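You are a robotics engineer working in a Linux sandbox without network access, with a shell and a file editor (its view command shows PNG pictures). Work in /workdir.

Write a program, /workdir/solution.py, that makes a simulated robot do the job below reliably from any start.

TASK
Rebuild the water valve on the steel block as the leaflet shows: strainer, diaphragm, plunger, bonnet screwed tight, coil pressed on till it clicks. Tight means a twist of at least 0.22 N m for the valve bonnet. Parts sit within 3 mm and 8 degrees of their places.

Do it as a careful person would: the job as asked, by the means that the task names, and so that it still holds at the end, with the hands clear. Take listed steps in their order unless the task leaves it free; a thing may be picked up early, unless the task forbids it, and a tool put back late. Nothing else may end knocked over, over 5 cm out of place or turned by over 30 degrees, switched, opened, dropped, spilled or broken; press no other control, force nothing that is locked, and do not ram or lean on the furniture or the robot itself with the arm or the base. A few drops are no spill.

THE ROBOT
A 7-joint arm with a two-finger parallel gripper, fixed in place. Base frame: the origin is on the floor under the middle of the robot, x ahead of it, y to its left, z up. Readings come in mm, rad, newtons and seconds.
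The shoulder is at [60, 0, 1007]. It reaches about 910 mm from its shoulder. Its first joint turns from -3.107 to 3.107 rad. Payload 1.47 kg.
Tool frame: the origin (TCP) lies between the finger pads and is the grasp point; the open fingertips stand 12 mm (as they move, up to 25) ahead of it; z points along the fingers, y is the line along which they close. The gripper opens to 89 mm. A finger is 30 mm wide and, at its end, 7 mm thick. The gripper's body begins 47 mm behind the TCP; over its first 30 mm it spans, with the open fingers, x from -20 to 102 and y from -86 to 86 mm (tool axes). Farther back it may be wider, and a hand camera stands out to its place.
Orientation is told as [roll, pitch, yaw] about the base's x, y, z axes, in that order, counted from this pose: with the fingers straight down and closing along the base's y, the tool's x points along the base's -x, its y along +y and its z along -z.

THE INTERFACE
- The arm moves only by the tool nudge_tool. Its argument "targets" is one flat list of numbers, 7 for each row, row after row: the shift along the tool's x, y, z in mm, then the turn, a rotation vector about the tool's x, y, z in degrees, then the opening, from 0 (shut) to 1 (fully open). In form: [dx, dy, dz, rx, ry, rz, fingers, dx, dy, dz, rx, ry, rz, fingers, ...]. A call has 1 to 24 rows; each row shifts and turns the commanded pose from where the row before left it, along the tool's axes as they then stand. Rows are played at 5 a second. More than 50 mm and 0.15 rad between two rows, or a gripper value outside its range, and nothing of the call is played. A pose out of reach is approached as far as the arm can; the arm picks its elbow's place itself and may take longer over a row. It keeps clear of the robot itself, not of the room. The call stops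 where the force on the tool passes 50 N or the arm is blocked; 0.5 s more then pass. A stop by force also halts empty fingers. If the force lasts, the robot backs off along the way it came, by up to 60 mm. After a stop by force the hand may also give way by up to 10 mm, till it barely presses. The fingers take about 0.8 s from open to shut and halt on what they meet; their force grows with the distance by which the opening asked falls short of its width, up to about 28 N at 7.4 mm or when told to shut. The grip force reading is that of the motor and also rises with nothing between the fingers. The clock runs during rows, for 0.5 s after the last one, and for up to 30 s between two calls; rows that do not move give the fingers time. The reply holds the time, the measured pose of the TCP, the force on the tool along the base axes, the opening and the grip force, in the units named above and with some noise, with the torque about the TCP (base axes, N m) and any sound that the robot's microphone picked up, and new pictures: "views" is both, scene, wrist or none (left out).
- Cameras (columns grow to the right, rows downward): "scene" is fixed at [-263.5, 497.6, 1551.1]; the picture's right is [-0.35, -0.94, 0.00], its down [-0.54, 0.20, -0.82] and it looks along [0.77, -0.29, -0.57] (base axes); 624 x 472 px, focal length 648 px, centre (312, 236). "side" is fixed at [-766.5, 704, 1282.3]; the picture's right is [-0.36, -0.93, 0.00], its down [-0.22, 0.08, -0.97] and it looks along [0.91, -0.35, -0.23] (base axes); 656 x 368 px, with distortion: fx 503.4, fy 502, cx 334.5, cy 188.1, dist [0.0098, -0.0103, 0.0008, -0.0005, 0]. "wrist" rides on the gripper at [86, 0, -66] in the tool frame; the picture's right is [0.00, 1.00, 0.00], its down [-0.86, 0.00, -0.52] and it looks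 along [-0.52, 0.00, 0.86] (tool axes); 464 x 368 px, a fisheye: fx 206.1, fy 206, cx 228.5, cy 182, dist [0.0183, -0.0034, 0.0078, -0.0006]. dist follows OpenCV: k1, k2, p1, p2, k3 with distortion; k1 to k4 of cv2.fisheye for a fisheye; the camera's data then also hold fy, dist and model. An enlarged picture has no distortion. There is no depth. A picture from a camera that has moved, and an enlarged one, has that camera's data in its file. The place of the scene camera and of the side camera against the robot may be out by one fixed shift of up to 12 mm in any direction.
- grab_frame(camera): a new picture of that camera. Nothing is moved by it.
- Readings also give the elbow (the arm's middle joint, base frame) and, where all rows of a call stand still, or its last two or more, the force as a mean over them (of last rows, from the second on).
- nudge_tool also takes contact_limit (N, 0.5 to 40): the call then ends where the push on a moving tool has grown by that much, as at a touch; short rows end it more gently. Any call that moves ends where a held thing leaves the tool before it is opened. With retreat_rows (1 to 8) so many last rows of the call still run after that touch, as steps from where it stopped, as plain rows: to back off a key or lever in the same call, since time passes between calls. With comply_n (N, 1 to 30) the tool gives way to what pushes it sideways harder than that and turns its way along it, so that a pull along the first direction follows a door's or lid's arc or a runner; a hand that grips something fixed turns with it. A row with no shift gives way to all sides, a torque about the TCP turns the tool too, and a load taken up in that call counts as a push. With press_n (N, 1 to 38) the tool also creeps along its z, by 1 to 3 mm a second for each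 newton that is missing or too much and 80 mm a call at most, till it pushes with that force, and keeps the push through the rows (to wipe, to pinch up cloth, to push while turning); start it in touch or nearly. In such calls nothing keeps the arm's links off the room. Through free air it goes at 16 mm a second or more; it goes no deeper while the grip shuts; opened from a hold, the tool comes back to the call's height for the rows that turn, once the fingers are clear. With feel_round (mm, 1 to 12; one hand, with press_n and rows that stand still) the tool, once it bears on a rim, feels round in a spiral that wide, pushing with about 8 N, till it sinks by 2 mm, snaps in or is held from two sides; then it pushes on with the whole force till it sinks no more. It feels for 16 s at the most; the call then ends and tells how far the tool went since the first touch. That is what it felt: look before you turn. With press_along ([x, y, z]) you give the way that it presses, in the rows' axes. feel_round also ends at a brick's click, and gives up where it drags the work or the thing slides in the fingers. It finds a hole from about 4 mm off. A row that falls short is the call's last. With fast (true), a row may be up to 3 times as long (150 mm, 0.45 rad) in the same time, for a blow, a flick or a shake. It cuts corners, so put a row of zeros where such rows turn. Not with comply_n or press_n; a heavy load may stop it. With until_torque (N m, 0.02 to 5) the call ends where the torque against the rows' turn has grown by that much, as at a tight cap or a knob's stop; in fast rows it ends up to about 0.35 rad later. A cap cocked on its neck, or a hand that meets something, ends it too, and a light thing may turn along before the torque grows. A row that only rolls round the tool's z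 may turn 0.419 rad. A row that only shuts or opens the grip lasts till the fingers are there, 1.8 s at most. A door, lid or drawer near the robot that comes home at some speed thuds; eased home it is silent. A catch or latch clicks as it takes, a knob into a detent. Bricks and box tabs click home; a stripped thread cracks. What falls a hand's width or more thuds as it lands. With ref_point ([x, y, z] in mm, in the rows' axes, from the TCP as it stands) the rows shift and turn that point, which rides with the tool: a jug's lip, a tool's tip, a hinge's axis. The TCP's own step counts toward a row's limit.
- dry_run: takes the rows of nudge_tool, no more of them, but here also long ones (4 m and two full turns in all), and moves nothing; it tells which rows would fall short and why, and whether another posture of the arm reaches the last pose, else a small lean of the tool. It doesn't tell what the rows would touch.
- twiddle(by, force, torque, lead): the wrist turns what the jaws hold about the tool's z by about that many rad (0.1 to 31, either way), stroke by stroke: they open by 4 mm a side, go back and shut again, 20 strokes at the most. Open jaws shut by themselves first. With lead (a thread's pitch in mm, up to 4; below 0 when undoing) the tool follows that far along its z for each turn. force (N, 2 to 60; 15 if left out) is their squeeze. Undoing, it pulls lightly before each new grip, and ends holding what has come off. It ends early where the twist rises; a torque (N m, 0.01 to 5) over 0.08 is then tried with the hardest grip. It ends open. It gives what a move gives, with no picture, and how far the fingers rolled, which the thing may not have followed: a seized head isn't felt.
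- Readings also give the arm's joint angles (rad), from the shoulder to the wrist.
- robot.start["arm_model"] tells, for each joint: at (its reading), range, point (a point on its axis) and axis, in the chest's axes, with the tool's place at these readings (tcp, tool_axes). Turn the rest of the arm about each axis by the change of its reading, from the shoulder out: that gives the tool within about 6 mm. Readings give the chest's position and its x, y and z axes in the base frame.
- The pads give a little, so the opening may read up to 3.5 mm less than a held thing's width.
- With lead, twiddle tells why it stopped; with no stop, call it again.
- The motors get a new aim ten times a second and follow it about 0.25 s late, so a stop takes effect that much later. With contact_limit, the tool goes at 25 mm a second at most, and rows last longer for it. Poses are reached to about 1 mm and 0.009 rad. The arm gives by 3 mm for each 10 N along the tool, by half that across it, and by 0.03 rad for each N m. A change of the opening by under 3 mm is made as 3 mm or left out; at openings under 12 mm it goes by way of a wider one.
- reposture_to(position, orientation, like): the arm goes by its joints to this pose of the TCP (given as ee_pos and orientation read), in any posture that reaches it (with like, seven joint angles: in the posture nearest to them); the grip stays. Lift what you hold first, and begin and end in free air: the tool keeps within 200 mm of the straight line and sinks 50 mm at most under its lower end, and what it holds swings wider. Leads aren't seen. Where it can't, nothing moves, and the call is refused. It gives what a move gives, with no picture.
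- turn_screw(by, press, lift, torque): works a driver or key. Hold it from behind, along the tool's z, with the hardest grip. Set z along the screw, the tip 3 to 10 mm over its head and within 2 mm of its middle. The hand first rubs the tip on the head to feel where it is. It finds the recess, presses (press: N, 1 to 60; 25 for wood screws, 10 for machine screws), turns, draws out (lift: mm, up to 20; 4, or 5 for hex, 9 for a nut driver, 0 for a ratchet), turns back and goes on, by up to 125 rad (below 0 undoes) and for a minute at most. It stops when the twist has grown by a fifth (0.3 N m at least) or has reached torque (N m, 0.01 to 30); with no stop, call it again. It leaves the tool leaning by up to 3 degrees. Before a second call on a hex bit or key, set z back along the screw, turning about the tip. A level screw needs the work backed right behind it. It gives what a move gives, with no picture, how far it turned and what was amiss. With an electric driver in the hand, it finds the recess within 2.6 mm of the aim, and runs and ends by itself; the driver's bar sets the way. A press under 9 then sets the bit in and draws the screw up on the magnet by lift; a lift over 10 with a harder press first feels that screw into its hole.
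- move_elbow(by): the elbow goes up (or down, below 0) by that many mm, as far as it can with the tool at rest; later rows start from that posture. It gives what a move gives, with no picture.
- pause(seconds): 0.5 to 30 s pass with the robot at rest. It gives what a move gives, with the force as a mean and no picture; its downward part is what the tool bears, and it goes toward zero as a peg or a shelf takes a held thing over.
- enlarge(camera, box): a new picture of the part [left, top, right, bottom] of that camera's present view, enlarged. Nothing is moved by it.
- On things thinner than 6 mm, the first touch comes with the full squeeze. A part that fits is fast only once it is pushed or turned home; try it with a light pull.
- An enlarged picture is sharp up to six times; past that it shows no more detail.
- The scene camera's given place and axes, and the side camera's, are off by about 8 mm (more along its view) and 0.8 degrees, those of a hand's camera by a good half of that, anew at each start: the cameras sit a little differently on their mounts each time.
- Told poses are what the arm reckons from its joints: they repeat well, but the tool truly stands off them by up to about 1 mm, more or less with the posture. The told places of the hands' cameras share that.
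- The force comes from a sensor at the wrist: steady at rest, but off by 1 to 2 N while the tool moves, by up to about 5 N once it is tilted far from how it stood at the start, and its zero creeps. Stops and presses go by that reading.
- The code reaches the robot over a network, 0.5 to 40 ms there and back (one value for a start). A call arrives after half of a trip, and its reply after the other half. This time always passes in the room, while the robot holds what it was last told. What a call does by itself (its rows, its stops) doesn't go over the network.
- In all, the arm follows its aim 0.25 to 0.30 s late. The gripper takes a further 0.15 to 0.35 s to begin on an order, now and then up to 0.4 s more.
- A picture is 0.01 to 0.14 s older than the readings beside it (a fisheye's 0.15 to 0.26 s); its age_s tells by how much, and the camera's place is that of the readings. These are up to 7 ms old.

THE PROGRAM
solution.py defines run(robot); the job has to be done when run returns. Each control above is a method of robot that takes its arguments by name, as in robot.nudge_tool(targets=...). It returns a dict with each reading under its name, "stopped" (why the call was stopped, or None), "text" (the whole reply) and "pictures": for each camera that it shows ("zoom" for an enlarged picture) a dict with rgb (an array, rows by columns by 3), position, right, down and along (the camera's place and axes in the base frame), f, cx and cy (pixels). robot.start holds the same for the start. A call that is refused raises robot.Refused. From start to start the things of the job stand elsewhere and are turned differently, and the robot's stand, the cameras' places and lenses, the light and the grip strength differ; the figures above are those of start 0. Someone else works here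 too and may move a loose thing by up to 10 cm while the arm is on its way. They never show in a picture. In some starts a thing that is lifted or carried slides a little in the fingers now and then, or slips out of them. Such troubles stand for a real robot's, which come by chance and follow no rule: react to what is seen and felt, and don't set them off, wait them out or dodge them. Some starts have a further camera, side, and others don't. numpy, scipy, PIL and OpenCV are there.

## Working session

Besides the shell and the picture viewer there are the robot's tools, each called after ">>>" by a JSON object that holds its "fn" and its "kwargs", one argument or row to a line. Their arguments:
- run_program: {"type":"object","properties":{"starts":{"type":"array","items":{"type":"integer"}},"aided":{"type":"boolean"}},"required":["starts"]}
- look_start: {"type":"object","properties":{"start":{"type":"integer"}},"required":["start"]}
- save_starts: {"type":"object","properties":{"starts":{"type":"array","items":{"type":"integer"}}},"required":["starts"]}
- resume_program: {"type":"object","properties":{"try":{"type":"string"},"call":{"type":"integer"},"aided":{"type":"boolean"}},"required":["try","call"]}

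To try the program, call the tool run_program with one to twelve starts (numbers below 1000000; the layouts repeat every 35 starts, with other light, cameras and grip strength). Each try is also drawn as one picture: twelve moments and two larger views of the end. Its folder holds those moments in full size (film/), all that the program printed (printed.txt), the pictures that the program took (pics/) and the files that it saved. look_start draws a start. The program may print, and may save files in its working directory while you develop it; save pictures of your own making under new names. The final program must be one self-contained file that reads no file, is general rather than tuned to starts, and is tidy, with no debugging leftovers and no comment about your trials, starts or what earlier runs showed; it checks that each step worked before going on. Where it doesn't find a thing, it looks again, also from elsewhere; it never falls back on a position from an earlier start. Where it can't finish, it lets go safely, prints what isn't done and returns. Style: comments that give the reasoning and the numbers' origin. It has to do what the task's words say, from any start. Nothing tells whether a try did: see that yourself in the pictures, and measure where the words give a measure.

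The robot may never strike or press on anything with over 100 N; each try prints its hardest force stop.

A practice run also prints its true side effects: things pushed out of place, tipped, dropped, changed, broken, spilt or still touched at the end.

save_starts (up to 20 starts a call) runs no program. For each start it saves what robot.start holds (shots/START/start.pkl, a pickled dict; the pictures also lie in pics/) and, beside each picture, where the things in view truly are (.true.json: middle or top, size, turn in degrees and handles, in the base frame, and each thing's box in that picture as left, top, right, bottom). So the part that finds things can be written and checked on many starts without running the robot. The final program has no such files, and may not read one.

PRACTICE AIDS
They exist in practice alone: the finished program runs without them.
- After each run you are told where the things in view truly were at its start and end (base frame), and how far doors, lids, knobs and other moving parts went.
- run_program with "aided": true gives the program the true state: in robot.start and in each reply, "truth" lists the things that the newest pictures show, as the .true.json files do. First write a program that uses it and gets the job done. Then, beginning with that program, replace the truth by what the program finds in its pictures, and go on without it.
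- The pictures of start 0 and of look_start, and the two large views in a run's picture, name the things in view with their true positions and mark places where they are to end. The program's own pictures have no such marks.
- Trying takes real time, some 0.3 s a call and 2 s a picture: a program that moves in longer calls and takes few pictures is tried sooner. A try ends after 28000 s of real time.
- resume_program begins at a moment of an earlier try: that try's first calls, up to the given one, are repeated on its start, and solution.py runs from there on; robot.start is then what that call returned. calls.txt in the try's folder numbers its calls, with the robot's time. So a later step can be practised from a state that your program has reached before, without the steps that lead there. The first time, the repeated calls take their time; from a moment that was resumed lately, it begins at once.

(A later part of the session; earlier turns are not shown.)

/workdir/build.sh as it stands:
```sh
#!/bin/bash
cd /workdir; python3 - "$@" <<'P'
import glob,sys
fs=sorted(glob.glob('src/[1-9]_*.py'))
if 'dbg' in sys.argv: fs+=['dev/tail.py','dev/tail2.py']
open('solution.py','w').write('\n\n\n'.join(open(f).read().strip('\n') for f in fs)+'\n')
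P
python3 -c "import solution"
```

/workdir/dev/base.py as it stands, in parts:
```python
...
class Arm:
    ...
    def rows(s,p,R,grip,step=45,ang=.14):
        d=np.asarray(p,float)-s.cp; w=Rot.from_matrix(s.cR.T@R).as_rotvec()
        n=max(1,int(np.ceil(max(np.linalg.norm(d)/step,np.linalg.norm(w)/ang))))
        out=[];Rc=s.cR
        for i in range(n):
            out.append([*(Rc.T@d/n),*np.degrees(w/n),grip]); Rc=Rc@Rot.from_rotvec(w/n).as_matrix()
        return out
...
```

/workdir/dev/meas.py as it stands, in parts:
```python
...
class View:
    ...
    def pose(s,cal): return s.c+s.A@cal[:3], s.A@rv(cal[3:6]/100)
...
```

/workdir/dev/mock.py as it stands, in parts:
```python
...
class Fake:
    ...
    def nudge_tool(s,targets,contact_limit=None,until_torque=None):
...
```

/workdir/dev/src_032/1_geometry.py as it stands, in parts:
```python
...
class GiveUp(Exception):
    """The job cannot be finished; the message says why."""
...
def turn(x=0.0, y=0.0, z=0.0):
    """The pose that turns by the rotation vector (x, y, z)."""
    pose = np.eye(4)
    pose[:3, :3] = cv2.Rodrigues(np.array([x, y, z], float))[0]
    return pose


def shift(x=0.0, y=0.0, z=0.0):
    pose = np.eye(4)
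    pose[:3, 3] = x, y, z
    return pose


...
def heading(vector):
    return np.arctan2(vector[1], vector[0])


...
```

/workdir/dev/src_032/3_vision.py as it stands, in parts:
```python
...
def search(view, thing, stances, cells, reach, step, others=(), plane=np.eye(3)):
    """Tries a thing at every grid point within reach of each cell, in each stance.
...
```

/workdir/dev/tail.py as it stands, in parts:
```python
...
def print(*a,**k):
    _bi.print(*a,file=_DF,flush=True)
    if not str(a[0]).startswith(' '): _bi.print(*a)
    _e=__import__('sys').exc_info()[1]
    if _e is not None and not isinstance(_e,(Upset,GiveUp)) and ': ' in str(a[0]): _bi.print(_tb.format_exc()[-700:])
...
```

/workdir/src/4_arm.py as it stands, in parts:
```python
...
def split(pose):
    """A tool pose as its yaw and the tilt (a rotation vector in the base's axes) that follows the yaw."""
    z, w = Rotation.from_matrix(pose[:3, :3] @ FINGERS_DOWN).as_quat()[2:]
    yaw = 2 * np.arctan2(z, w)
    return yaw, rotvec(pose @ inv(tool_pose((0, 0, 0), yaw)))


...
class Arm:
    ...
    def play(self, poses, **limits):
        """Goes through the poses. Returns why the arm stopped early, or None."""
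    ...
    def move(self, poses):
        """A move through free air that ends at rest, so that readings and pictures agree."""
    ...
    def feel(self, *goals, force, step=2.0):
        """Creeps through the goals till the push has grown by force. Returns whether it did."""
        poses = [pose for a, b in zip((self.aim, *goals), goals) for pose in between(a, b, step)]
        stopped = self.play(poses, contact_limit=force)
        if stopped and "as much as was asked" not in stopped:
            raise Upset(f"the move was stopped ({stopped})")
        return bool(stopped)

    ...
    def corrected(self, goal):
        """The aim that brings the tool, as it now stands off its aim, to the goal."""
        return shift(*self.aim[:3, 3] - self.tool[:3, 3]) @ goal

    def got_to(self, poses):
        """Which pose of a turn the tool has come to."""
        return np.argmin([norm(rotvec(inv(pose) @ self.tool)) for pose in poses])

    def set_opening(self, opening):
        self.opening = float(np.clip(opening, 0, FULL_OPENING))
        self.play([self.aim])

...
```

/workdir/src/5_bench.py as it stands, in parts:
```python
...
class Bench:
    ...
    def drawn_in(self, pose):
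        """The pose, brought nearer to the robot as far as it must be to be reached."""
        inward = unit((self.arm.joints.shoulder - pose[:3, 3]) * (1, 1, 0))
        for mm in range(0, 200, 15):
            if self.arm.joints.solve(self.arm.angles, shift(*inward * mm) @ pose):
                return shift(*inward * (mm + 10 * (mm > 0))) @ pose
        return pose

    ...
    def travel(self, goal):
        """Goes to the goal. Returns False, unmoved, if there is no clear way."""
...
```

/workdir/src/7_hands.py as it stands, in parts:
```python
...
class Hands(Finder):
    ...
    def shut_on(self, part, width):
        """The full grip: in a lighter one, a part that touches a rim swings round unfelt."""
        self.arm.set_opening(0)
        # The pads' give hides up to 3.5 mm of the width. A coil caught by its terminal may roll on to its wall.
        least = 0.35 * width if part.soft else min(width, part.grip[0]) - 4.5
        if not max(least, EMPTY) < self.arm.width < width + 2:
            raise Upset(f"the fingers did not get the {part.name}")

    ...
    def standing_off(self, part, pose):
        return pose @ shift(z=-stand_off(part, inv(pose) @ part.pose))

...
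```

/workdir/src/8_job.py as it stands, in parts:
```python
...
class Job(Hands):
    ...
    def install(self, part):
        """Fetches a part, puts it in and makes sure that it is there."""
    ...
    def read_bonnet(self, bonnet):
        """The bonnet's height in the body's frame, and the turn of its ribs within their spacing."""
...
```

>>> {"fn": "resume_program", "kwargs": {
  "try": "035_start72",
  "call": 519,
  "aided": true
}}

```text
start 72: the program ran to its end; ended at 775 s after 22 calls; force stops 0; side effects: wv bonnet is still touched; picture: runs/037_start72/film.png
truly, at the start (base frame, mm): water valve body middle [614.0, 325.0, 778.0], turned 103.0 degrees; inlet strainer middle [540.0, -11.0, 763.0], turned -176.0 degrees; valve diaphragm middle [611.0, 79.0, 768.0], turned -92.0 degrees; valve plunger middle [610.0, 19.0, 772.0], turned -92.0 degrees; valve bonnet middle [674.0, 122.0, 786.0], turned -92.0 degrees; solenoid coil middle [646.0, 5.0, 772.0], turned 5.0 degrees; valve parts board middle [645.0, 78.0, 757.0], turned -92.0 degrees
truly, at the end (base frame, mm): water valve body middle [610.0, 324.0, 778.0], turned 94.0 degrees; inlet strainer middle [614.0, 282.0, 805.0], turned 93.0 degrees; valve bonnet middle [609.0, 344.0, 822.0], turned 155.0 degrees; solenoid coil middle [646.0, 5.0, 772.0], turned 5.0 degrees; water valve leaflet middle [875.0, 277.0, 883.0], turned -87.0 degrees; valve parts board middle [645.0, 78.0, 757.0], turned -92.0 degrees; pizza box left lid wing middle [729.0, 278.0, 401.0], turned to 0.0 degrees (shut 90.0, open 0.0)
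truly, parts that move: pizza box left lid wing turns from 90 (shut) to 0 (open) degrees: 0 at the start, 0 to 0 on the way, 0 at the end
start [0.34, 0.14, 0.0] [0.6, -0.5, 0.0] 44.8 [0.002, -0.004, 0.017]
0 [0.03, 0.09, 0.06] [-0.3, -1.3, 7.7] 44.5 -0.1 103.0 164.0
1 [0.28, -0.01, 0.62] [0.7, -1.2, 0.3] 44.5 -1.1 103.0 164.0
2 [0.05, 0.02, 0.53] [0.2, -1.6, 0.1] 44.5 -2.7 102.0 163.0
3 [-0.21, 0.11, 0.62] [2.8, 0.9, 0.2] 44.8 -4.5 102.0 162.0
4 [-0.16, 0.19, 0.31] [0.2, -0.1, 0.3] 45.1 -6.6 101.0 162.0
5 [-0.33, 0.14, 0.4] [5.3, 2.5, -2.1] 45.1 -8.4 100.0 161.0
6 [0.01, 0.05, 0.65] [-0.3, -2.2, 0.0] 45.1 -9.6 100.0 160.0
7 [0.0, -0.01, 0.6] [2.6, 0.4, -2.1] 45.1 -11.4 99.0 160.0
8 [-0.3, 0.16, 0.49] [1.7, -0.5, -1.8] 45.6 -13.2 98.0 159.0
9 [-0.42, 0.2, 0.32] [2.7, 0.4, -3.1] 45.6 -15.2 97.0 158.0
10 [0.25, -0.02, 0.5] [1.3, 0.2, -3.3] 45.6 -16.6 96.0 157.0
11 [-0.03, 0.11, 0.5] [1.0, -0.3, -2.3] 45.6 -18.6 95.0 156.0
12 [0.2, -0.08, 0.49] [1.2, -0.4, -3.1] 45.6 -19.9 95.0 156.0
13 [0.04, -0.06, 0.49] [3.3, 0.5, -3.4] 45.9 -22.1 94.0 155.0
14 [-0.04, 0.09, 0.59] [1.2, -0.2, -2.2] 45.9 -23.4 94.0 155.0
15 [-0.05, 0.09, 0.46] [0.2, -0.2, -2.3] 45.9 -25.3 94.0 155.0
16 [0.04, 0.09, 0.44] [0.4, -0.5, -2.5] 45.9 -27.3 94.0 155.0
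17 [-0.01, 0.07, 0.45] [0.6, -0.2, -2.7] 45.9 -28.7 94.0 155.0
18 [-0.04, 0.12, 0.35] [0.7, -0.1, -2.8] 45.6 -30.5 94.0 155.0
19 [0.01, 0.09, 0.3] [0.6, -0.1, -2.7] 45.6 -32.5 94.0 155.0
20 [0.01, 0.07, 0.27] [0.4, -0.3, -2.4] 45.1 -34.3 94.0 155.0
21 [0.03, 0.09, 0.15] [0.5, -0.1, -2.3] 45.1 -36.1 94.0 155.0
```

```bash
cd /workdir; cat > dev/t60.py <<'E'
import re,glob
for f in sorted(glob.glob('runs/0*/dbg.txt')):
    seq=[];out=[];tot=0;prev=None
    for l in open(f):
        m=re.search(r'read_bonnet bonnet z ([\d.]+) ribs (\S+) .*TRUE \[.*, ([\d.]+)\] y(\S+) t\S+ body y(\S+)',l)
        if m and m[5]!='None':
            rel=float(m[4])-float(m[5])
            if prev is not None:
                d=(prev-rel+20)%360-20; tot+=d
                if tot>1000: out.append(f'{tot:.0f}({m[1]})')
            prev=rel
        elif 'bears True' in l: out.append('B')
    if tot: print(f.split('/')[1],' '.join(out[-11:]))
E
python3 dev/t60.py
```

```text
024_start1 1212(43.62) 1223(43.60) 1233(43.71) 1240(43.70) 1248(43.73) 1249(43.87) 1252(43.74) 1258(43.48) 1272(43.78) B 1272(42.52)
024_start10 B 1224(44.24) B 1225(43.57) 1224(43.90) 1224(43.68) B 1224(43.82) 1225(43.95) B 1225(43.84)
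024_start11 1095(43.41) 1107(43.56) 1160(43.40) B 1177(43.53) B 1177(43.48)
024_start12 1043(44.05) 1165(43.49) 1173(43.67) 1183(43.39) 1192(43.46) B 1237(43.42) 1237(43.30) B 1237(43.58)
024_start13 B 1094(43.66) B 1166(44.91) B 1167(43.53)
024_start3 1111(43.16) 1138(43.66) 1148(43.37) B 1192(43.40) B 1191(43.39)
024_start9 1116(43.53) 1133(43.73) 1143(43.68) 1153(43.87) 1160(43.22) 1169(43.77) 1189(43.81) B 1189(43.72)
026_start11 1126(43.37) 1148(43.34) 1152(43.55) 1188(43.32) 1196(43.39) B 1204(43.65) B 1206(43.55)
026_start12 1050(44.23) 1133(43.49) 1185(43.62) B 1191(43.77) B 1191(43.42)
026_start13 1006(44.24) 1148(43.74) B 1181(43.73) B 1181(43.46)
026_start14 1072(43.69) 1157(43.47) 1173(43.44) B 1202(43.25) 1202(43.49) B 1202(43.42)
026_start15 1036(44.25) B 1166(43.75) B 1167(43.82)
026_start16 1096(43.00) 1177(43.56) B 1178(43.47)
026_start17 1018(44.21) 1110(43.89) B 1166(43.99) B 1166(43.79)
026_start4 1005(44.21) 1108(43.55) 1174(43.73) B 1179(43.70) B 1181(43.90)
027_start18 1033(44.30) 1102(44.06) 1112(44.19) 1124(43.97) B 1174(43.83) B 1174(43.64)
027_start21 1095(44.34) 1126(44.26) 1155(44.26) B 1177(44.14) B 1177(44.23)
027_start22 1131(43.65) 1172(43.53) 1177(43.60) B 1188(43.65) B 1188(43.42)
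027_start23 1057(44.20) 1121(43.74) B 1168(43.79) B 1168(43.93)
027_start24 1085(44.15) B 1166(44.26) B 1166(44.11)
027_start25 1100(43.49) B 1166(43.35) B 1166(43.48) B 1166(43.53)
027_start26 1118(43.50) 1176(43.39) 1191(43.67) B 1192(43.53)
027_start27 1177(43.84) 1189(43.69) 1200(44.36) 1211(43.97) 1213(43.89) B 1219(43.73) 1223(43.81) 1223(43.88) B 1223(43.84)
027_start28 1094(43.30) B 1176(43.70) B 1176(43.50)
027_start29 1166(43.38) 1166(42.53) 1166(43.30) 1166(43.29) 1166(43.06) 1166(43.73) 1166(43.47) 1166(43.22) 1166(43.50) B 1166(43.32)
027_start30 1096(43.74) 1152(43.59) 1162(43.47) B 1166(43.63) B 1166(43.64)
027_start31 1006(44.42) 1101(43.91) 1116(43.76) 1160(43.84) B 1167(43.65) B 1167(43.76)
030_start103 1040(44.30) 1161(44.00) B 1199(43.83) 1200(43.70) B 1199(43.88)
030_start30 1101(43.60) B 1163(43.59) B 1163(43.64)
030_start38 1073(43.25) 1111(43.09) 1183(42.81) B 1184(42.93)
030_start41 1074(43.55) 1099(43.42) 1166(43.50) B 1166(43.36)
030_start44 1099(43.68) 1153(43.50) 1161(43.58) B 1166(43.62) B 1166(43.70)
030_start69 1030(44.28) 1162(43.89) 1173(43.85) 1200(43.90) 1209(43.85) 1215(43.85) 1224(43.60) 1233(43.66) B 1233(43.54)
032_start10 1104(43.29) 1161(43.44) B 1165(43.49) B 1165(43.41)
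032_start13 1109(43.60) 1118(43.56) B 1191(43.36) B 1191(43.64)
032_start2 1242(43.69) 1249(43.41) 1258(43.80) 1264(43.85) 1267(43.52) 1271(43.93) 1273(43.58) B 1276(43.92) B 1275(43.80)
032_start3 1099(43.21) 1135(43.26) 1145(43.28) B 1167(43.15) B 1167(43.67)
032_start4 1012(44.11) 1155(43.66) 1162(43.63) B 1166(43.74) 1176(43.48) B 1236(43.55) B 1235(43.44)
032_start5 1116(43.36) B 1198(43.25) 1198(42.81) B 1198(43.42)
033_start104 1103(43.49) B 1146(43.54) 1168(43.45) B 1177(43.45) B 1181(43.58) B 1181(43.40)
033_start2 1050(44.57) 1072(44.09) 1135(44.09) B 1139(44.14) B 1179(43.96) B 1179(43.96) B 1179(43.67)
033_start5 1021(43.99) 1163(43.52) B 1166(43.56) B 1166(43.60)
033_start71 1049(44.09) 1192(43.84) 1215(43.80) B 1215(43.77)
033_start73 1014(44.36) 1152(43.50) B 1194(43.88) B 1194(43.77)
033_start76 1006(44.20) 1147(43.47) 1183(43.62) B 1194(43.61) B 1194(43.65)
033_start80 1027(44.59) 1048(44.26) 1191(44.00) 1223(43.90) B 1225(43.91)
033_start85 1012(44.20) 1141(43.66) B 1143(43.71) B 1144(43.66)
033_start96 1051(43.12) B 1145(43.17) B 1153(43.17) B 1159(43.18) B 1161(43.07) B 1160(43.37)
033_start97 1101(43.58) B 1111(43.54) B 1155(43.13) B 1166(43.42) B 1166(43.32)
033_start99 1020(43.87) 1157(43.37) B 1157(43.29)
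034_start95 1028(44.22) 1136(43.85) B 1137(43.89) B 1181(43.77) B 1181(43.66)
035_start138 1048(44.03) 1164(44.07) B 1164(43.80) B 1211(43.88) B 1211(43.94)
035_start46 1018(44.34) 1133(43.73) B 1179(43.80) B 1179(43.85)
035_start48 1127(43.65) 1169(43.53) B 1169(43.84)
035_start57 1034(44.38) 1126(43.94) 1160(43.96) B 1166(43.85) B 1166(44.06)
035_start60 1014(44.34) 1157(43.78) B 1157(43.78)
035_start63 1132(43.53) B 1138(43.40) B 1214(43.58) B 1214(43.57)
035_start72 1114(43.51) 1161(43.61) B 1161(43.76) B 1182(43.65) B
```

```bash
cd /workdir; sed -n '/arc bonnet/,/survey coil/p' runs/033_start85/dbg.txt | grep -v track_body | cut -c1-200; grep -n "enlarge" runs/033_start85/calls.txt | tail -45 | tr '\n' ';'; grep -n "def bears_twist" -A14 dev/src_032/8_job.py; grep -n "def screw_down" -A48 dev/src_032/8_job.py | tail -28
```

```text
  [370s pic 105 cpu 0.3] arc bonnet 41
  [380s pic 107 cpu 0.2] read_bonnet bonnet z 51.33 ribs -1.9 sh 0.75 TRUE [637.0, 273.0, 829.0] y18.0 t0 body y65.0
  [386s pic 109 cpu 0.1] read_bonnet bonnet z 51.26 ribs -1.3 sh 0.83 TRUE [637.0, 273.0, 829.0] y18.0 t0 body y65.0
  [408s pic 111 cpu 0.1] read_bonnet bonnet z 49.31 ribs -2.8 sh 0.81 TRUE [637.0, 273.0, 827.0] y88.0 t0 body y65.0
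  [431s pic 113 cpu 0.1] read_bonnet bonnet z 47.24 ribs -4.8 sh 0.81 TRUE [637.0, 273.0, 825.0] y158.0 t0 body y65.0
  [453s pic 115 cpu 0.1] read_bonnet bonnet z 45.34 ribs -7.3 sh 0.73 TRUE [637.0, 273.0, 823.0] y-132.0 t0 body y65.0
  [466s pic 117 cpu 0.1] read_bonnet bonnet z 44.20 ribs -4.6 sh 0.78 TRUE [637.0, 273.0, 822.0] y86.0 t0 body y65.0
      [486] nudge_tool stopped: stopped in row 5: the torque grew by the amount asked; the commanded p F=[1.9, -0.3, -0.4] T=[0.13, -0.02, -0.03]
      bears False [-0.01  0.    0.02] 0.0
  [500s pic 119 cpu 0.1] read_bonnet bonnet z 43.66 ribs -7.7 sh 0.75 TRUE [637.0, 273.0, 822.0] y-43.0 t0 body y65.0
      [503] nudge_tool stopped: stopped in row 3: the torque grew by the amount asked; the commanded p F=[1.6, 0.6, -0.2] T=[-0.15, 0.0, -0.05]
      bears True [ 0.12 -0.1   0.4 ] -0.01
  [508s pic 121 cpu 0.1] read_bonnet bonnet z 43.71 ribs 6.9 sh 0.77 TRUE [637.0, 273.0, 822.0] y-45.0 t0 body y65.0
      [511] nudge_tool stopped: stopped in row 3: the torque grew by the amount asked; the commanded p F=[0.2, -0.2, -0.1] T=[0.05, -0.05, -0.01]
      bears True [-0.35  0.11  0.41] -0.01
  [516s pic 123 cpu 0.1] read_bonnet bonnet z 43.66 ribs 6.4 sh 0.76 TRUE [637.0, 273.0, 822.0] y-46.0 t0 body y65.0
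  [522s pic 124 cpu 0.2] survey coil 
228:228 349.3 s enlarge;233:233 355.8 s enlarge;234:234 356.1 s enlarge;239:239 367.4 s enlarge;240:240 367.5 s enlarge;242:242 369.6 s enlarge;243:243 369.6 s enlarge;247:247 379.6 s enlarge;248:248 379.7 s enlarge;251:251 385.7 s enlarge;252:252 385.8 s enlarge;259:259 407.9 s enlarge;260:260 408.0 s enlarge;267:267 431.2 s enlarge;268:268 431.3 s enlarge;275:275 453.2 s enlarge;276:276 453.2 s enlarge;281:281 465.9 s enlarge;282:282 466.0 s enlarge;299:299 499.7 s enlarge;300:300 499.8 s enlarge;308:308 507.8 s enlarge;309:309 507.9 s enlarge;316:316 515.7 s enlarge;317:317 515.8 s enlarge;320:320 521.5 s enlarge;326:326 533.1 s enlarge;327:327 533.8 s enlarge;332:332 540.7 s enlarge;336:336 547.9 s enlarge;342:342 559.6 s enlarge;343:343 560.0 s enlarge;350:350 572.6 s enlarge;351:351 572.6 s enlarge;353:353 574.7 s enlarge;354:354 574.8 s enlarge;357:357 579.3 s enlarge;363:363 591.0 s enlarge;364:364 591.1 s enlarge;366:366 593.0 s enlarge;367:367 593.1 s enlarge;369:369 596.1 s enlarge;370:370 596.2 s enlarge;374:374 600.3 s enlarge;375:375 600.4 s enlarge;109:    def bears_twist(self, bonnet, zero):
110-        """Winds the wrist up a degree at a time till the twist stands above TWIST for two readings at rest."""
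111-        axis, borne = bonnet.pose[:3, 3], 0
112-        for _ in range(9):
113-            self.arm.play([shift(*axis) @ turn(z=0 if borne else -DEG) @ shift(*-axis) @ self.arm.aim])
114-            borne = borne + 1 if self.arm.torque[2] - zero > TWIST else 0
115-            if borne == 2:
116-                return True
117-        return False
118-
119-    def screw_down(self, bonnet):
120-        """Turns the bonnet home stroke by stroke.
121-
122-        Ribs snatching at the pads also make the torque jump, so one reading proves nothing. It is
123-        tight once it is down and, in a fresh grip, bears the twist at rest while its ribs stay put.
140-            # Briskly down to 0.7 mm short of home, as the height is good to half that; then slowly.
141-            room, free = STRIDE * (len(grips) - 1), (height - TIGHT_AT - 0.7) / PITCH * 2 * np.pi
142-            brisk = free > 0.4
143-            angles = np.arange(0, min(room, free), STRIDE) if brisk else np.arange(0, min(room, 2.5), 0.04)
144-            heights, zero = height - PITCH * angles / (2 * np.pi), arm.torque[2]
145-            # Till the thread has taken, it is pressed on lightly: 1 mm of the arm's give is 2 to 3 N.
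146-            press = 1.0 if height > bonnet.seat[2, 3] - 1 else 0.0
147-            poses = [arm.corrected(pose_at(angle, z - press)) for angle, z in zip(angles, heights)]
148-            self.shut_on(bonnet, width)
149-            stopped = arm.play(poses[1:], until_torque=2 * TWIST if brisk else TWIST)
150-            bore_it = stopped and height < TIGHT_AT + 1.5 and self.bears_twist(bonnet, zero)
151-            done = np.argmin([norm(rotvec(inv(pose) @ arm.tool)) for pose in poses])
152-            arm.set_opening(width + 14)
153-            bonnet.pose = shift(z=heights[done] - height) @ bonnet.pose
154-            back = np.linspace(angles[done], 0, int(angles[done] / STRIDE) + 2)
155-            arm.move([arm.corrected(pose_at(angle, heights[done])) for angle in back])
156-            before, (height, ribs) = ribs, self.read_bonnet(bonnet)
157-            # Within one rib's spacing, the ribs tell how far it went.
158-            stood = angles[done] < 15 * DEG and abs(wrap(ribs - before, 2 * np.pi / RIBS)) < 3 * DEG
159-            if bore_it and stood and height < TIGHT_AT + 1:
160-                return arm.back_off(stand_off(bonnet, inv(grips[0])))
161-        raise Upset("the bonnet does not come tight")
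162-
163-    def clicked(self):
164-        """Whether the clip was heard since the last part was put on."""
165-        return "snap" in self.arm.heard or "click" in self.arm.heard
166-
167-    def press_home(self, coil):
```

```bash
cd /workdir; cat > solution.py <<'E'
import numpy as np
def run(robot):
    s=robot.start
    r=robot.nudge_tool(targets=[0,0,0,0,0,0,0])
    print('start',r['ft_torque'],r['wrist_force'],r['width'],r['orientation'],list(r))
    y0=r['orientation'][2]
    for i in range(60):
        a=10.32 if i<5 else 2.58
        r=robot.nudge_tool(targets=[0,0,a/360*2.3/2,0,0,a/2,0]*2,views='wrist' if i%2 else 'none')
        T={t['name'].split()[-1]:t.get('yaw') for t in r.get('truth') or []}
        rel=(21-(T['bonnet']-T['body']))%360+1012 if 'bonnet' in T and 'body' in T and i%2 else ''
        print(round(np.degrees(y0-r['orientation'][2])%360+1012),rel,r['ft_torque'],r['width'])
E
```

```text
(no output)
```

>>> {"fn": "resume_program", "kwargs": {
  "try": "033_start85",
  "call": 282,
  "aided": true
}}

```text
start 85: the program ran to its end; ended at 525 s after 61 calls; force stops 0; side effects: wv bonnet is still touched; picture: runs/038_start85/film.png
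truly, at the start (base frame, mm): water valve body middle [629.0, 255.0, 778.0], turned 65.0 degrees; inlet strainer middle [466.0, 352.0, 771.0], turned -72.0 degrees; valve diaphragm middle [396.0, 331.0, 768.0], turned -74.0 degrees; valve plunger middle [335.0, 260.0, 772.0], turned -63.0 degrees; valve bonnet middle [457.0, 275.0, 781.0], turned -9.0 degrees; solenoid coil middle [342.0, 305.0, 772.0], turned -157.0 degrees; valve parts board middle [413.0, 316.0, 757.0], turned -166.0 degrees; water valve leaflet middle [619.0, 32.0, 883.0], turned -179.0 degrees
truly, at the end (base frame, mm): water valve body middle [629.0, 255.0, 778.0], turned 65.0 degrees; inlet strainer middle [611.0, 217.0, 805.0], turned -114.0 degrees; valve diaphragm middle [637.0, 273.0, 804.0], turned -65.0 degrees; valve plunger middle [637.0, 273.0, 820.0], turned -59.0 degrees; valve bonnet middle [637.0, 273.0, 821.0], turned -95.0 degrees; solenoid coil middle [342.0, 305.0, 772.0], turned -157.0 degrees; water valve leaflet middle [619.0, 32.0, 883.0], turned -179.0 degrees; valve parts board middle [413.0, 316.0, 757.0], turned -166.0 degrees; dirty plate middle [665.0, 170.0, 516.0], turned 40.0 degrees; lower dishwasher rack middle [785.0, 50.0, 541.0], turned -90.0 degrees; pizza box lid flap middle [695.0, 290.0, 401.0], turned to 0.0 degrees (shut 90.0, open 0.0); pizza box left lid wing middle [578.0, 171.0, 401.0], turned to 0.0 degrees (shut 90.0, open 0.0); pizza box lid middle [695.0, 168.0, 401.0], turned to 0.0 degrees (shut 90.0, open 0.0)
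truly, parts that move: pizza box left lid wing turns from 90 (shut) to 0 (open) degrees: 0 at the start, 0 to 0 on the way, 0 at the end; pizza box lid turns from 90 (shut) to 0 (open) degrees: 0 at the start, 0 to 0 on the way, 0 at the end; pizza box lid flap turns from 90 (shut) to 0 (open) degrees: 0 at the start, 0 to 0 on the way, 0 at the end
start [0.02, -0.08, 0.03] [-0.3, -2.6, -0.5] 46.1 [0.0, 0.0, -0.107] ['stopped', 'text', 't', 'ee_pos', 'orientation', 'wrist_force', 'mean force', 'ft_torque', 'width', 'finger_force', 'joint angles', 'elbow', "joints allow a turn about the tool's z of", 'chest position', 'chest axes', 'truth', 'pictures']
1022  [0.11, -0.06, 0.02] 46.1
1032 1032.0 [0.09, 0.0, 0.03] 46.1
1042  [0.1, -0.04, 0.01] 46.1
1053 1053.0 [0.09, -0.03, 0.02] 46.1
1063  [0.11, -0.17, 0.03] 46.1
1066 1066.0 [0.1, -0.19, 0.03] 46.1
1068  [0.08, -0.09, 0.02] 46.1
1071 1070.0 [-0.03, 0.15, 0.01] 46.1
1074  [-0.11, 0.12, 0.04] 46.1
1076 1076.0 [-0.1, 0.12, 0.01] 46.1
1079  [0.09, -0.19, 0.01] 46.1
1081 1081.0 [-0.14, 0.16, 0.03] 46.1
1084  [-0.07, 0.13, 0.03] 46.1
1086 1086.0 [-0.12, 0.2, 0.03] 46.1
1089  [0.01, -0.22, 0.03] 46.1
1091 1091.0 [-0.05, 0.1, 0.03] 46.1
1094  [-0.09, -0.05, 0.03] 46.1
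1097 1096.0 [0.02, -0.13, 0.01] 46.1
1099  [0.04, -0.03, 0.02] 46.1
1102 1101.0 [-0.01, -0.08, 0.03] 46.1
1104  [0.0, -0.02, 0.02] 46.1
1107 1106.0 [-0.08, -0.02, 0.03] 46.1
1110  [0.02, -0.07, 0.0] 46.1
1112 1111.0 [-0.01, 0.02, 0.01] 46.1
1115  [-0.04, 0.02, 0.02] 46.1
1117 1117.0 [-0.07, 0.12, 0.02] 46.1
1120  [-0.03, 0.09, 0.01] 46.1
1122 1122.0 [0.01, 0.06, 0.02] 46.1
1125  [0.04, -0.03, 0.03] 46.1
1127 1126.0 [0.03, -0.05, 0.03] 46.1
1130  [-0.04, 0.08, 0.03] 46.1
1133 1132.0 [-0.07, -0.01, 0.03] 46.1
1135  [0.07, 0.1, 0.04] 45.5
1138 1135.0 [-0.04, -0.2, 0.03] 45.5
1140  [-0.02, 0.02, 0.22] 45.5
1143 1140.0 [0.05, 0.09, 0.07] 45.5
1146  [0.11, 0.12, 0.04] 45.5
1148 1142.0 [-0.07, -0.1, 0.15] 45.5
1151  [0.07, 0.07, -0.03] 45.5
1153 1147.0 [0.01, 0.03, 0.04] 45.5
1156  [0.02, 0.0, 0.02] 45.5
1158 1152.0 [0.0, -0.01, 0.03] 45.5
1161  [-0.03, -0.06, 0.18] 45.2
1164 1157.0 [0.07, 0.06, 0.02] 45.2
1166  [-0.01, 0.02, 0.03] 45.2
1169 1162.0 [0.0, -0.02, 0.03] 45.2
1172  [0.05, 0.04, 0.02] 45.2
1174 1167.0 [0.1, 0.02, 0.01] 45.2
1177  [-0.01, -0.05, 0.03] 45.2
1179 1172.0 [0.02, -0.04, 0.15] 45.2
1182  [0.16, 0.0, 0.01] 45.2
1185 1176.0 [-0.02, -0.03, 0.07] 45.2
1187  [0.04, -0.05, 0.02] 45.2
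1190 1180.0 [0.12, -0.02, 0.01] 44.8
1192  [-0.05, -0.05, 0.12] 44.8
1195 1183.0 [-0.27, 0.05, 0.04] 44.5
1197  [0.07, 0.13, -0.05] 44.5
1200 1188.0 [-0.1, -0.12, 0.07] 44.5
1202  [0.08, -0.2, 0.15] 44.5
1205 1193.0 [0.16, 0.12, 0.03] 44.5
```

```bash
cd /workdir; cat > solution.py <<'E'
import numpy as np
def run(robot):
    s=robot.start
    y0=s['orientation'][2]
    for i in range(26):
        a=2.58
        r=robot.nudge_tool(targets=[0,0,a/360*2.3/2,0,0,a/2,0]*2,views='wrist' if i%2 else 'none')
        T={t['name'].split()[-1]:t.get('yaw') for t in r.get('truth') or []}
        rel=((21-(T['bonnet']-T['body']))%360+1012,T['body']) if 'bonnet' in T and 'body' in T and i%2 else ''
        print(round(np.degrees(y0-r['orientation'][2])%360+1205),rel,r['ft_torque'],r['width'])
    print(r['text'])
E
```

```text
(no output)
```

>>> {"fn": "resume_program", "kwargs": {
  "try": "038_start85",
  "call": 343,
  "aided": true
}}

```text
start 85: the program ran to its end; ended at 552 s after 26 calls; force stops 0; side effects: wv bonnet is still touched; picture: runs/039_start85/film.png
truly, at the start (base frame, mm): water valve body middle [629.0, 255.0, 778.0], turned 65.0 degrees; inlet strainer middle [466.0, 352.0, 771.0], turned -72.0 degrees; valve diaphragm middle [396.0, 331.0, 768.0], turned -74.0 degrees; valve plunger middle [335.0, 260.0, 772.0], turned -63.0 degrees; valve bonnet middle [457.0, 275.0, 781.0], turned -9.0 degrees; solenoid coil middle [342.0, 305.0, 772.0], turned -157.0 degrees; valve parts board middle [413.0, 316.0, 757.0], turned -166.0 degrees; water valve leaflet middle [619.0, 32.0, 883.0], turned -179.0 degrees
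truly, at the end (base frame, mm): water valve body middle [629.0, 255.0, 778.0], turned 65.0 degrees; inlet strainer middle [611.0, 217.0, 805.0], turned -115.0 degrees; valve bonnet middle [637.0, 273.0, 821.0], turned -110.0 degrees; solenoid coil middle [342.0, 305.0, 772.0], turned -157.0 degrees; water valve leaflet middle [619.0, 32.0, 883.0], turned -179.0 degrees; valve parts board middle [413.0, 316.0, 757.0], turned -166.0 degrees; dirty plate middle [665.0, 170.0, 516.0], turned 40.0 degrees; lower dishwasher rack middle [785.0, 50.0, 541.0], turned -90.0 degrees; pizza box lid flap middle [695.0, 290.0, 401.0], turned to 0.0 degrees (shut 90.0, open 0.0); pizza box left lid wing middle [578.0, 171.0, 401.0], turned to 0.0 degrees (shut 90.0, open 0.0); pizza box lid middle [695.0, 168.0, 401.0], turned to 0.0 degrees (shut 90.0, open 0.0)
truly, parts that move: pizza box lid flap turns from 90 (shut) to 0 (open) degrees: 0 at the start, 0 to 0 on the way, 0 at the end; pizza box left lid wing turns from 90 (shut) to 0 (open) degrees: 0 at the start, 0 to 0 on the way, 0 at the end; pizza box lid turns from 90 (shut) to 0 (open) degrees: 0 at the start, 0 to 0 on the way, 0 at the end
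1208  [-0.06, -0.13, 0.06] 44.5
1210 (1198.0, 65.0) [0.16, -0.14, 0.03] 44.5
1213  [-0.16, 0.09, 0.06] 44.5
1215 (1202.0, 65.0) [-0.33, 0.25, 0.02] 44.5
1218  [-0.12, 0.18, 0.05] 44.5
1220 (1207.0, 65.0) [0.09, -0.11, -0.01] 44.5
1222  [-0.16, 0.19, 0.6] 44.8
1225 (1208.0, 65.0) [-0.07, 0.04, 0.62] 45.2
1228  [0.0, -0.04, 0.53] 45.5
1230 (1208.0, 65.0) [-0.15, 0.13, 0.44] 45.5
1233  [-0.04, 0.06, 0.43] 46.1
1236 (1208.0, 65.0) [-0.1, 0.1, 0.24] 46.1
1238  [0.05, -0.01, 0.25] 46.1
1241 (1208.0, 65.0) [0.09, -0.15, 0.14] 45.5
1244  [-0.01, -0.02, 0.16] 45.5
1246 (1208.0, 65.0) [-0.1, 0.1, 0.08] 45.2
1249  [0.03, 0.03, 0.12] 44.8
1251 (1208.0, 65.0) [0.0, 0.12, 0.43] 44.5
1253  [-0.05, 0.07, 0.56] 44.8
1255 (1208.0, 65.0) [-0.02, -0.06, 0.59] 45.2
1258  [-0.05, 0.0, 0.52] 45.5
1261 (1208.0, 65.0) [-0.01, 0.13, 0.45] 45.5
1264  [0.0, -0.07, 0.41] 46.1
1266 (1208.0, 65.0) [0.01, -0.08, 0.37] 46.1
1269  [0.06, -0.16, 0.26] 46.1
1272 (1208.0, 65.0) [0.0, 0.07, 0.17] 45.5
t: 551.8
ee_pos: [637.0, 273.1, 824.8]
orientation: [-0.002, 0.002, 1.639]
wrist_force: [-0.7, -0.7, -0.5]
ft_torque: [0.0, 0.07, 0.17]
width: 45.5
finger_force: 27.0
joint angles: [0.749, 0.768, -0.426, 1.414, 0.339, 1.031, 1.758]
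elbow: [249.0, 146.0, 1185.0]
joints allow a turn about the tool's z of: [1.571, -5.411]
chest position: [0.2, -0.1, 1007.0]
chest axes: [[1.0, 0.0, 0.0], [0.0, 1.0, 0.0], [0.0, 0.0, 1.0]]
```

```bash
cd /workdir; awk '$2>654 && $2<682' runs/035_start138/calls.txt | tr '\n' ';'; cat > solution.py <<'E'
import numpy as np
def run(robot):
    s=robot.start
    y0=s['orientation'][2]; print(s['ft_torque'],s['width'])
    for i in range(44):
        a=1.72
        r=robot.nudge_tool(targets=[0,0,0,0,0,a,0],views='wrist' if i%2 else 'none')
        T={t['name'].split()[-1]:t.get('yaw') for t in r.get('truth') or []}
        rel=((T['body']-T['bonnet']+23)%360,T['body']) if 'bonnet' in T and 'body' in T and i%2 else ''
        print(round(np.degrees(y0-r['orientation'][2])%360),rel,r['ft_torque'],r['wrist_force'],r['width'])
E
```

```text
389 655.6 s nudge_tool;390 655.6 s enlarge;391 655.6 s enlarge;392 657.6 s nudge_tool;393 658.5 s nudge_tool;394 659.2 s nudge_tool;395 660.0 s nudge_tool;396 660.7 s nudge_tool;397 661.4 s nudge_tool;398 662.1 s nudge_tool;399 663.1 s nudge_tool;400 663.8 s nudge_tool;401 664.5 s nudge_tool;402 665.5 s nudge_tool;403 666.3 s nudge_tool;404 667.2 s nudge_tool;405 667.9 s nudge_tool;406 668.7 s nudge_tool;407 669.6 s nudge_tool;408 671.1 s nudge_tool;409 672.9 s nudge_tool;410 672.9 s enlarge;411 673.1 s enlarge;412 675.0 s nudge_tool;413 680.5 s nudge_tool;414 681.4 s nudge_tool;
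```

>>> {"fn": "resume_program", "kwargs": {
  "try": "035_start138",
  "call": 392,
  "aided": true
}}

```text
start 138: the program ran to its end; ended at 690 s after 44 calls; force stops 0; side effects: wv bonnet is still touched; picture: runs/040_start138/film.png
truly, at the start (base frame, mm): water valve body middle [631.0, 205.0, 778.0], turned -150.0 degrees; inlet strainer middle [450.0, 309.0, 771.0], turned -167.0 degrees; valve diaphragm middle [390.0, 295.0, 768.0], turned -167.0 degrees; valve plunger middle [330.0, 186.0, 772.0], turned 15.0 degrees; valve bonnet middle [423.0, 236.0, 781.0], turned 169.0 degrees; solenoid coil middle [365.0, 225.0, 772.0], turned -167.0 degrees; water valve leaflet middle [560.0, -20.0, 883.0], turned 175.0 degrees; carrot top middle [397.0, -218.0, 762.0], turned -150.0 degrees; scrap saucer middle [410.0, -240.0, 760.0], turned 0.0 degrees; lemon peel middle [435.0, -240.0, 763.0], turned 90.0 degrees; celery stub middle [398.0, -260.0, 762.0], turned -30.0 degrees; valve parts board middle [398.0, 262.0, 757.0], turned -167.0 degrees
truly, at the end (base frame, mm): water valve body middle [630.0, 210.0, 778.0], turned -156.0 degrees; inlet strainer middle [669.0, 226.0, 806.0], turned -155.0 degrees; valve diaphragm middle [612.0, 202.0, 804.0], turned 178.0 degrees; valve plunger middle [612.0, 202.0, 821.0], turned -1.0 degrees; valve bonnet middle [612.0, 202.0, 821.0], turned -180.0 degrees; solenoid coil middle [365.0, 225.0, 772.0], turned -167.0 degrees; water valve leaflet middle [560.0, -20.0, 883.0], turned 175.0 degrees; valve parts board middle [398.0, 262.0, 757.0], turned -167.0 degrees; lower dishwasher rack middle [785.0, 0.0, 541.0], turned -90.0 degrees; pizza box left lid wing middle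 [578.0, 121.0, 401.0], turned to 0.0 degrees (shut 90.0, open 0.0); pizza box lid flap middle [695.0, 240.0, 401.0], turned to 0.0 degrees (shut 90.0, open 0.0); pizza box lid middle [695.0, 118.0, 401.0], turned to 0.0 degrees (shut 90.0, open 0.0)
truly, parts that move: pizza box lid flap turns from 90 (shut) to 0 (open) degrees: 0 at the start, 0 to 0 on the way, 0 at the end; pizza box lid turns from 90 (shut) to 0 (open) degrees: 0 at the start, 0 to 0 on the way, 0 at the end; pizza box left lid wing turns from 90 (shut) to 0 (open) degrees: 0 at the start, 0 to 0 on the way, 0 at the end; spray bottle trigger turns from 0 (shut) to 20 (open) degrees: -0 at the start, -0 to -0 on the way, -0 at the end
[0.07, 0.17, 0.05] 45.6
2  [0.05, 0.07, 0.06] [-1.2, -2.7, -0.3] 45.6
3 (3.0, -151.0) [0.25, 0.08, 0.02] [-1.6, -3.9, -0.2] 45.6
5  [0.28, 0.04, 0.05] [-1.6, -4.1, -0.2] 45.6
7 (6.0, -151.0) [-0.09, 0.12, 0.06] [-0.6, -3.2, -0.3] 45.6
8  [-0.17, 0.14, 0.06] [-1.5, -3.4, 0.5] 45.6
10 (10.0, -151.0) [-0.39, 0.29, 0.05] [-1.5, -3.2, 0.7] 45.6
12  [0.12, 0.1, 0.0] [-3.6, -5.3, 1.9] 45.6
14 (13.0, -151.0) [-0.08, 0.17, 0.07] [-1.7, -4.0, 0.8] 45.6
16  [-0.17, 0.18, 0.08] [-0.7, -3.2, -0.4] 45.6
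17 (16.0, -151.0) [-0.37, 0.3, 0.06] [-0.2, -3.3, -0.2] 45.6
19  [-0.06, 0.19, 0.01] [-3.9, -5.5, 2.8] 45.6
20 (20.0, -151.0) [0.09, 0.03, 0.06] [-3.1, -4.8, 1.6] 45.6
22  [-0.14, 0.08, 0.07] [-0.8, -3.0, -0.5] 45.6
24 (23.0, -151.0) [0.05, 0.13, 0.05] [-3.8, -5.2, 2.5] 45.6
26  [0.14, -0.05, 0.07] [-4.0, -5.2, 2.0] 45.6
27 (27.0, -151.0) [-0.27, 0.22, 0.07] [0.2, -3.2, -0.3] 45.6
29  [-0.09, 0.06, -0.02] [-4.1, -5.6, 3.1] 45.6
31 (30.0, -151.0) [-0.12, 0.25, 0.0] [-3.9, -5.8, 3.0] 45.6
33  [-0.4, 0.39, 0.07] [0.2, -3.2, -0.4] 45.6
34 (33.0, -151.0) [-0.21, 0.3, 0.08] [-2.9, -5.4, 1.4] 45.6
35  [-0.16, 0.07, 0.23] [-0.3, -3.8, -0.2] 45.6
38 (35.0, -151.0) [-0.19, 0.18, 0.07] [-2.0, -4.4, 0.8] 45.6
39  [-0.2, 0.26, 0.25] [-3.6, -6.0, 6.7] 45.6
41 (37.0, -151.0) [0.02, 0.04, 0.28] [-0.5, -4.5, -0.2] 45.6
42  [-0.11, 0.21, 0.23] [-2.8, -4.1, 0.2] 45.1
44 (37.0, -151.0) [-0.13, 0.22, 0.17] [-1.1, -3.5, -0.3] 45.1
46  [-0.07, 0.09, 0.19] [-3.1, -4.0, 0.2] 44.9
47 (38.0, -151.0) [-0.09, 0.34, 0.18] [-2.7, -4.6, 4.2] 44.4
49  [0.09, -0.14, 0.24] [-1.7, -3.6, -0.3] 44.4
51 (41.0, -151.0) [-0.01, 0.05, 0.15] [-1.0, -3.3, -0.3] 44.4
53  [-0.07, 0.44, 0.07] [-5.3, -6.1, 2.3] 44.4
55 (45.0, -151.0) [-0.3, 0.48, 0.07] [-1.0, -3.3, -0.6] 44.4
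56  [-0.13, 0.13, 0.08] [-1.4, -3.3, -0.4] 44.4
58 (47.0, -151.0) [-0.1, 0.19, 0.45] [-4.4, -5.6, 1.4] 44.4
59  [-0.07, 0.23, 0.81] [-3.2, -5.5, 0.2] 44.4
61 (46.0, -153.0) [-0.28, 0.55, 0.51] [0.1, -2.3, -0.2] 44.9
62  [0.04, 0.09, 0.73] [-3.0, -1.0, -0.3] 44.9
64 (46.0, -154.0) [0.04, 0.19, 0.71] [-1.6, -0.7, -0.4] 45.1
66  [0.09, -0.11, 0.63] [-3.1, 0.4, -0.3] 45.1
68 (47.0, -154.0) [0.07, -0.01, 0.52] [-2.3, -0.1, -0.2] 45.6
69  [-0.05, 0.06, 0.47] [-2.9, 1.2, -1.3] 45.6
71 (47.0, -155.0) [0.05, 0.07, 0.54] [-5.0, -1.2, -0.4] 45.6
73  [0.16, -0.1, 0.21] [-6.9, -0.1, -0.7] 46.1
75 (47.0, -156.0) [-0.04, 0.07, 0.47] [-5.7, -1.4, 2.0] 46.1
```

```bash
cd /workdir; cat > dev/hook_twist.py <<'E'


def _sd(self, bonnet):
    self.install(bonnet)
    var=int(abs(self.robot.start['ee_pos'][0])*10+.5)%2
    if var: bonnet.grip=(46,13,0)
    print('VARIANT',bonnet.grip)
    arm, width, grips = self.arm, bonnet.grip[0], self.arc(bonnet)
    def pose_at(angle, height):
        return self.body.pose @ shift(CHAMBER_X, 0, height) @ turn(z=-angle) @ grips[0]
    arm.set_opening(width + 14)
    self.travel(self.drawn_in(self.standing_off(bonnet, pose_at(0, bonnet.pose[2, 3] - self.table))))
    height, _ = self.read_bonnet(bonnet)
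    arm.feel(*[arm.corrected(pose_at(0, height + z)) for z in (14, 0)], force=5, step=3)
    arm.move([arm.aim])
    height, ribs = self.read_bonnet(bonnet)
    rel=lambda:_T['body']['yaw']-_T['bonnet']['yaw']
    st=dict(prev=rel(),tot=0); rows=[]; stood=0; slow=False
    def total():
        st['tot']+=(rel()-st['prev']+20)%360-20; st['prev']=rel(); return st['tot']
    for g in range(16):
        room, free = STRIDE * (len(grips) - 1), (height - TIGHT_AT - 0.5) / PITCH * 2 * np.pi
        brisk = free > 0.4 and not slow
        slow=not brisk
        angles = np.arange(0, min(room, free), STRIDE) if brisk else np.arange(0, min(room, 1.3), 0.03)
        heights, zero = height - PITCH * angles / (2 * np.pi), arm.torque[2]
        press = 1.0 if height > bonnet.seat[2, 3] - 1 else 0.0
        poses = [arm.corrected(pose_at(angle, z - press)) for angle, z in zip(angles, heights)]
        self.shut_on(bonnet, width); t0=total(); hist=[]
        if brisk: arm.play(poses[1:], until_torque=2 * TWIST)
        else:
            for i,p in enumerate(poses[1:]):
                arm.play([p]); row=dict(g=g,i=i,T=arm.torque.copy(),zero=zero,w=arm.width)
                if i%4==3:
                    try: row['h'],row['ribs']=_rb(self,bonnet)
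                    except Upset: pass
                    row.update(tot=total(),body=_T['body']['yaw'],yaw=heading(self.body.pose[:3,0])/DEG); hist.append(row['tot'])
                rows.append(row)
                if len(hist)>5 and hist[-1]-hist[-6]<2: break
        done = arm.got_to(poses)
        arm.set_opening(width + 14)
        bonnet.pose = shift(z=heights[done] - height) @ bonnet.pose
        back = np.linspace(angles[done], 0, int(angles[done] / STRIDE) + 2)
        arm.move([arm.corrected(pose_at(angle, heights[done])) for angle in back])
        height, ribs = self.read_bonnet(bonnet)
        stood=stood+1 if total()-t0<2 else 0
        _pk.dump(rows,open('twist.pkl','wb'))
        if stood==2: break
    print('END',total()); raise GiveUp('experiment over')
_rb=Job.read_bonnet
Job.screw_down=_sd
E
./build.sh dbg; cat dev/hook_twist.py >> solution.py; python3 -c "import solution"
```

```text
(no output)
```

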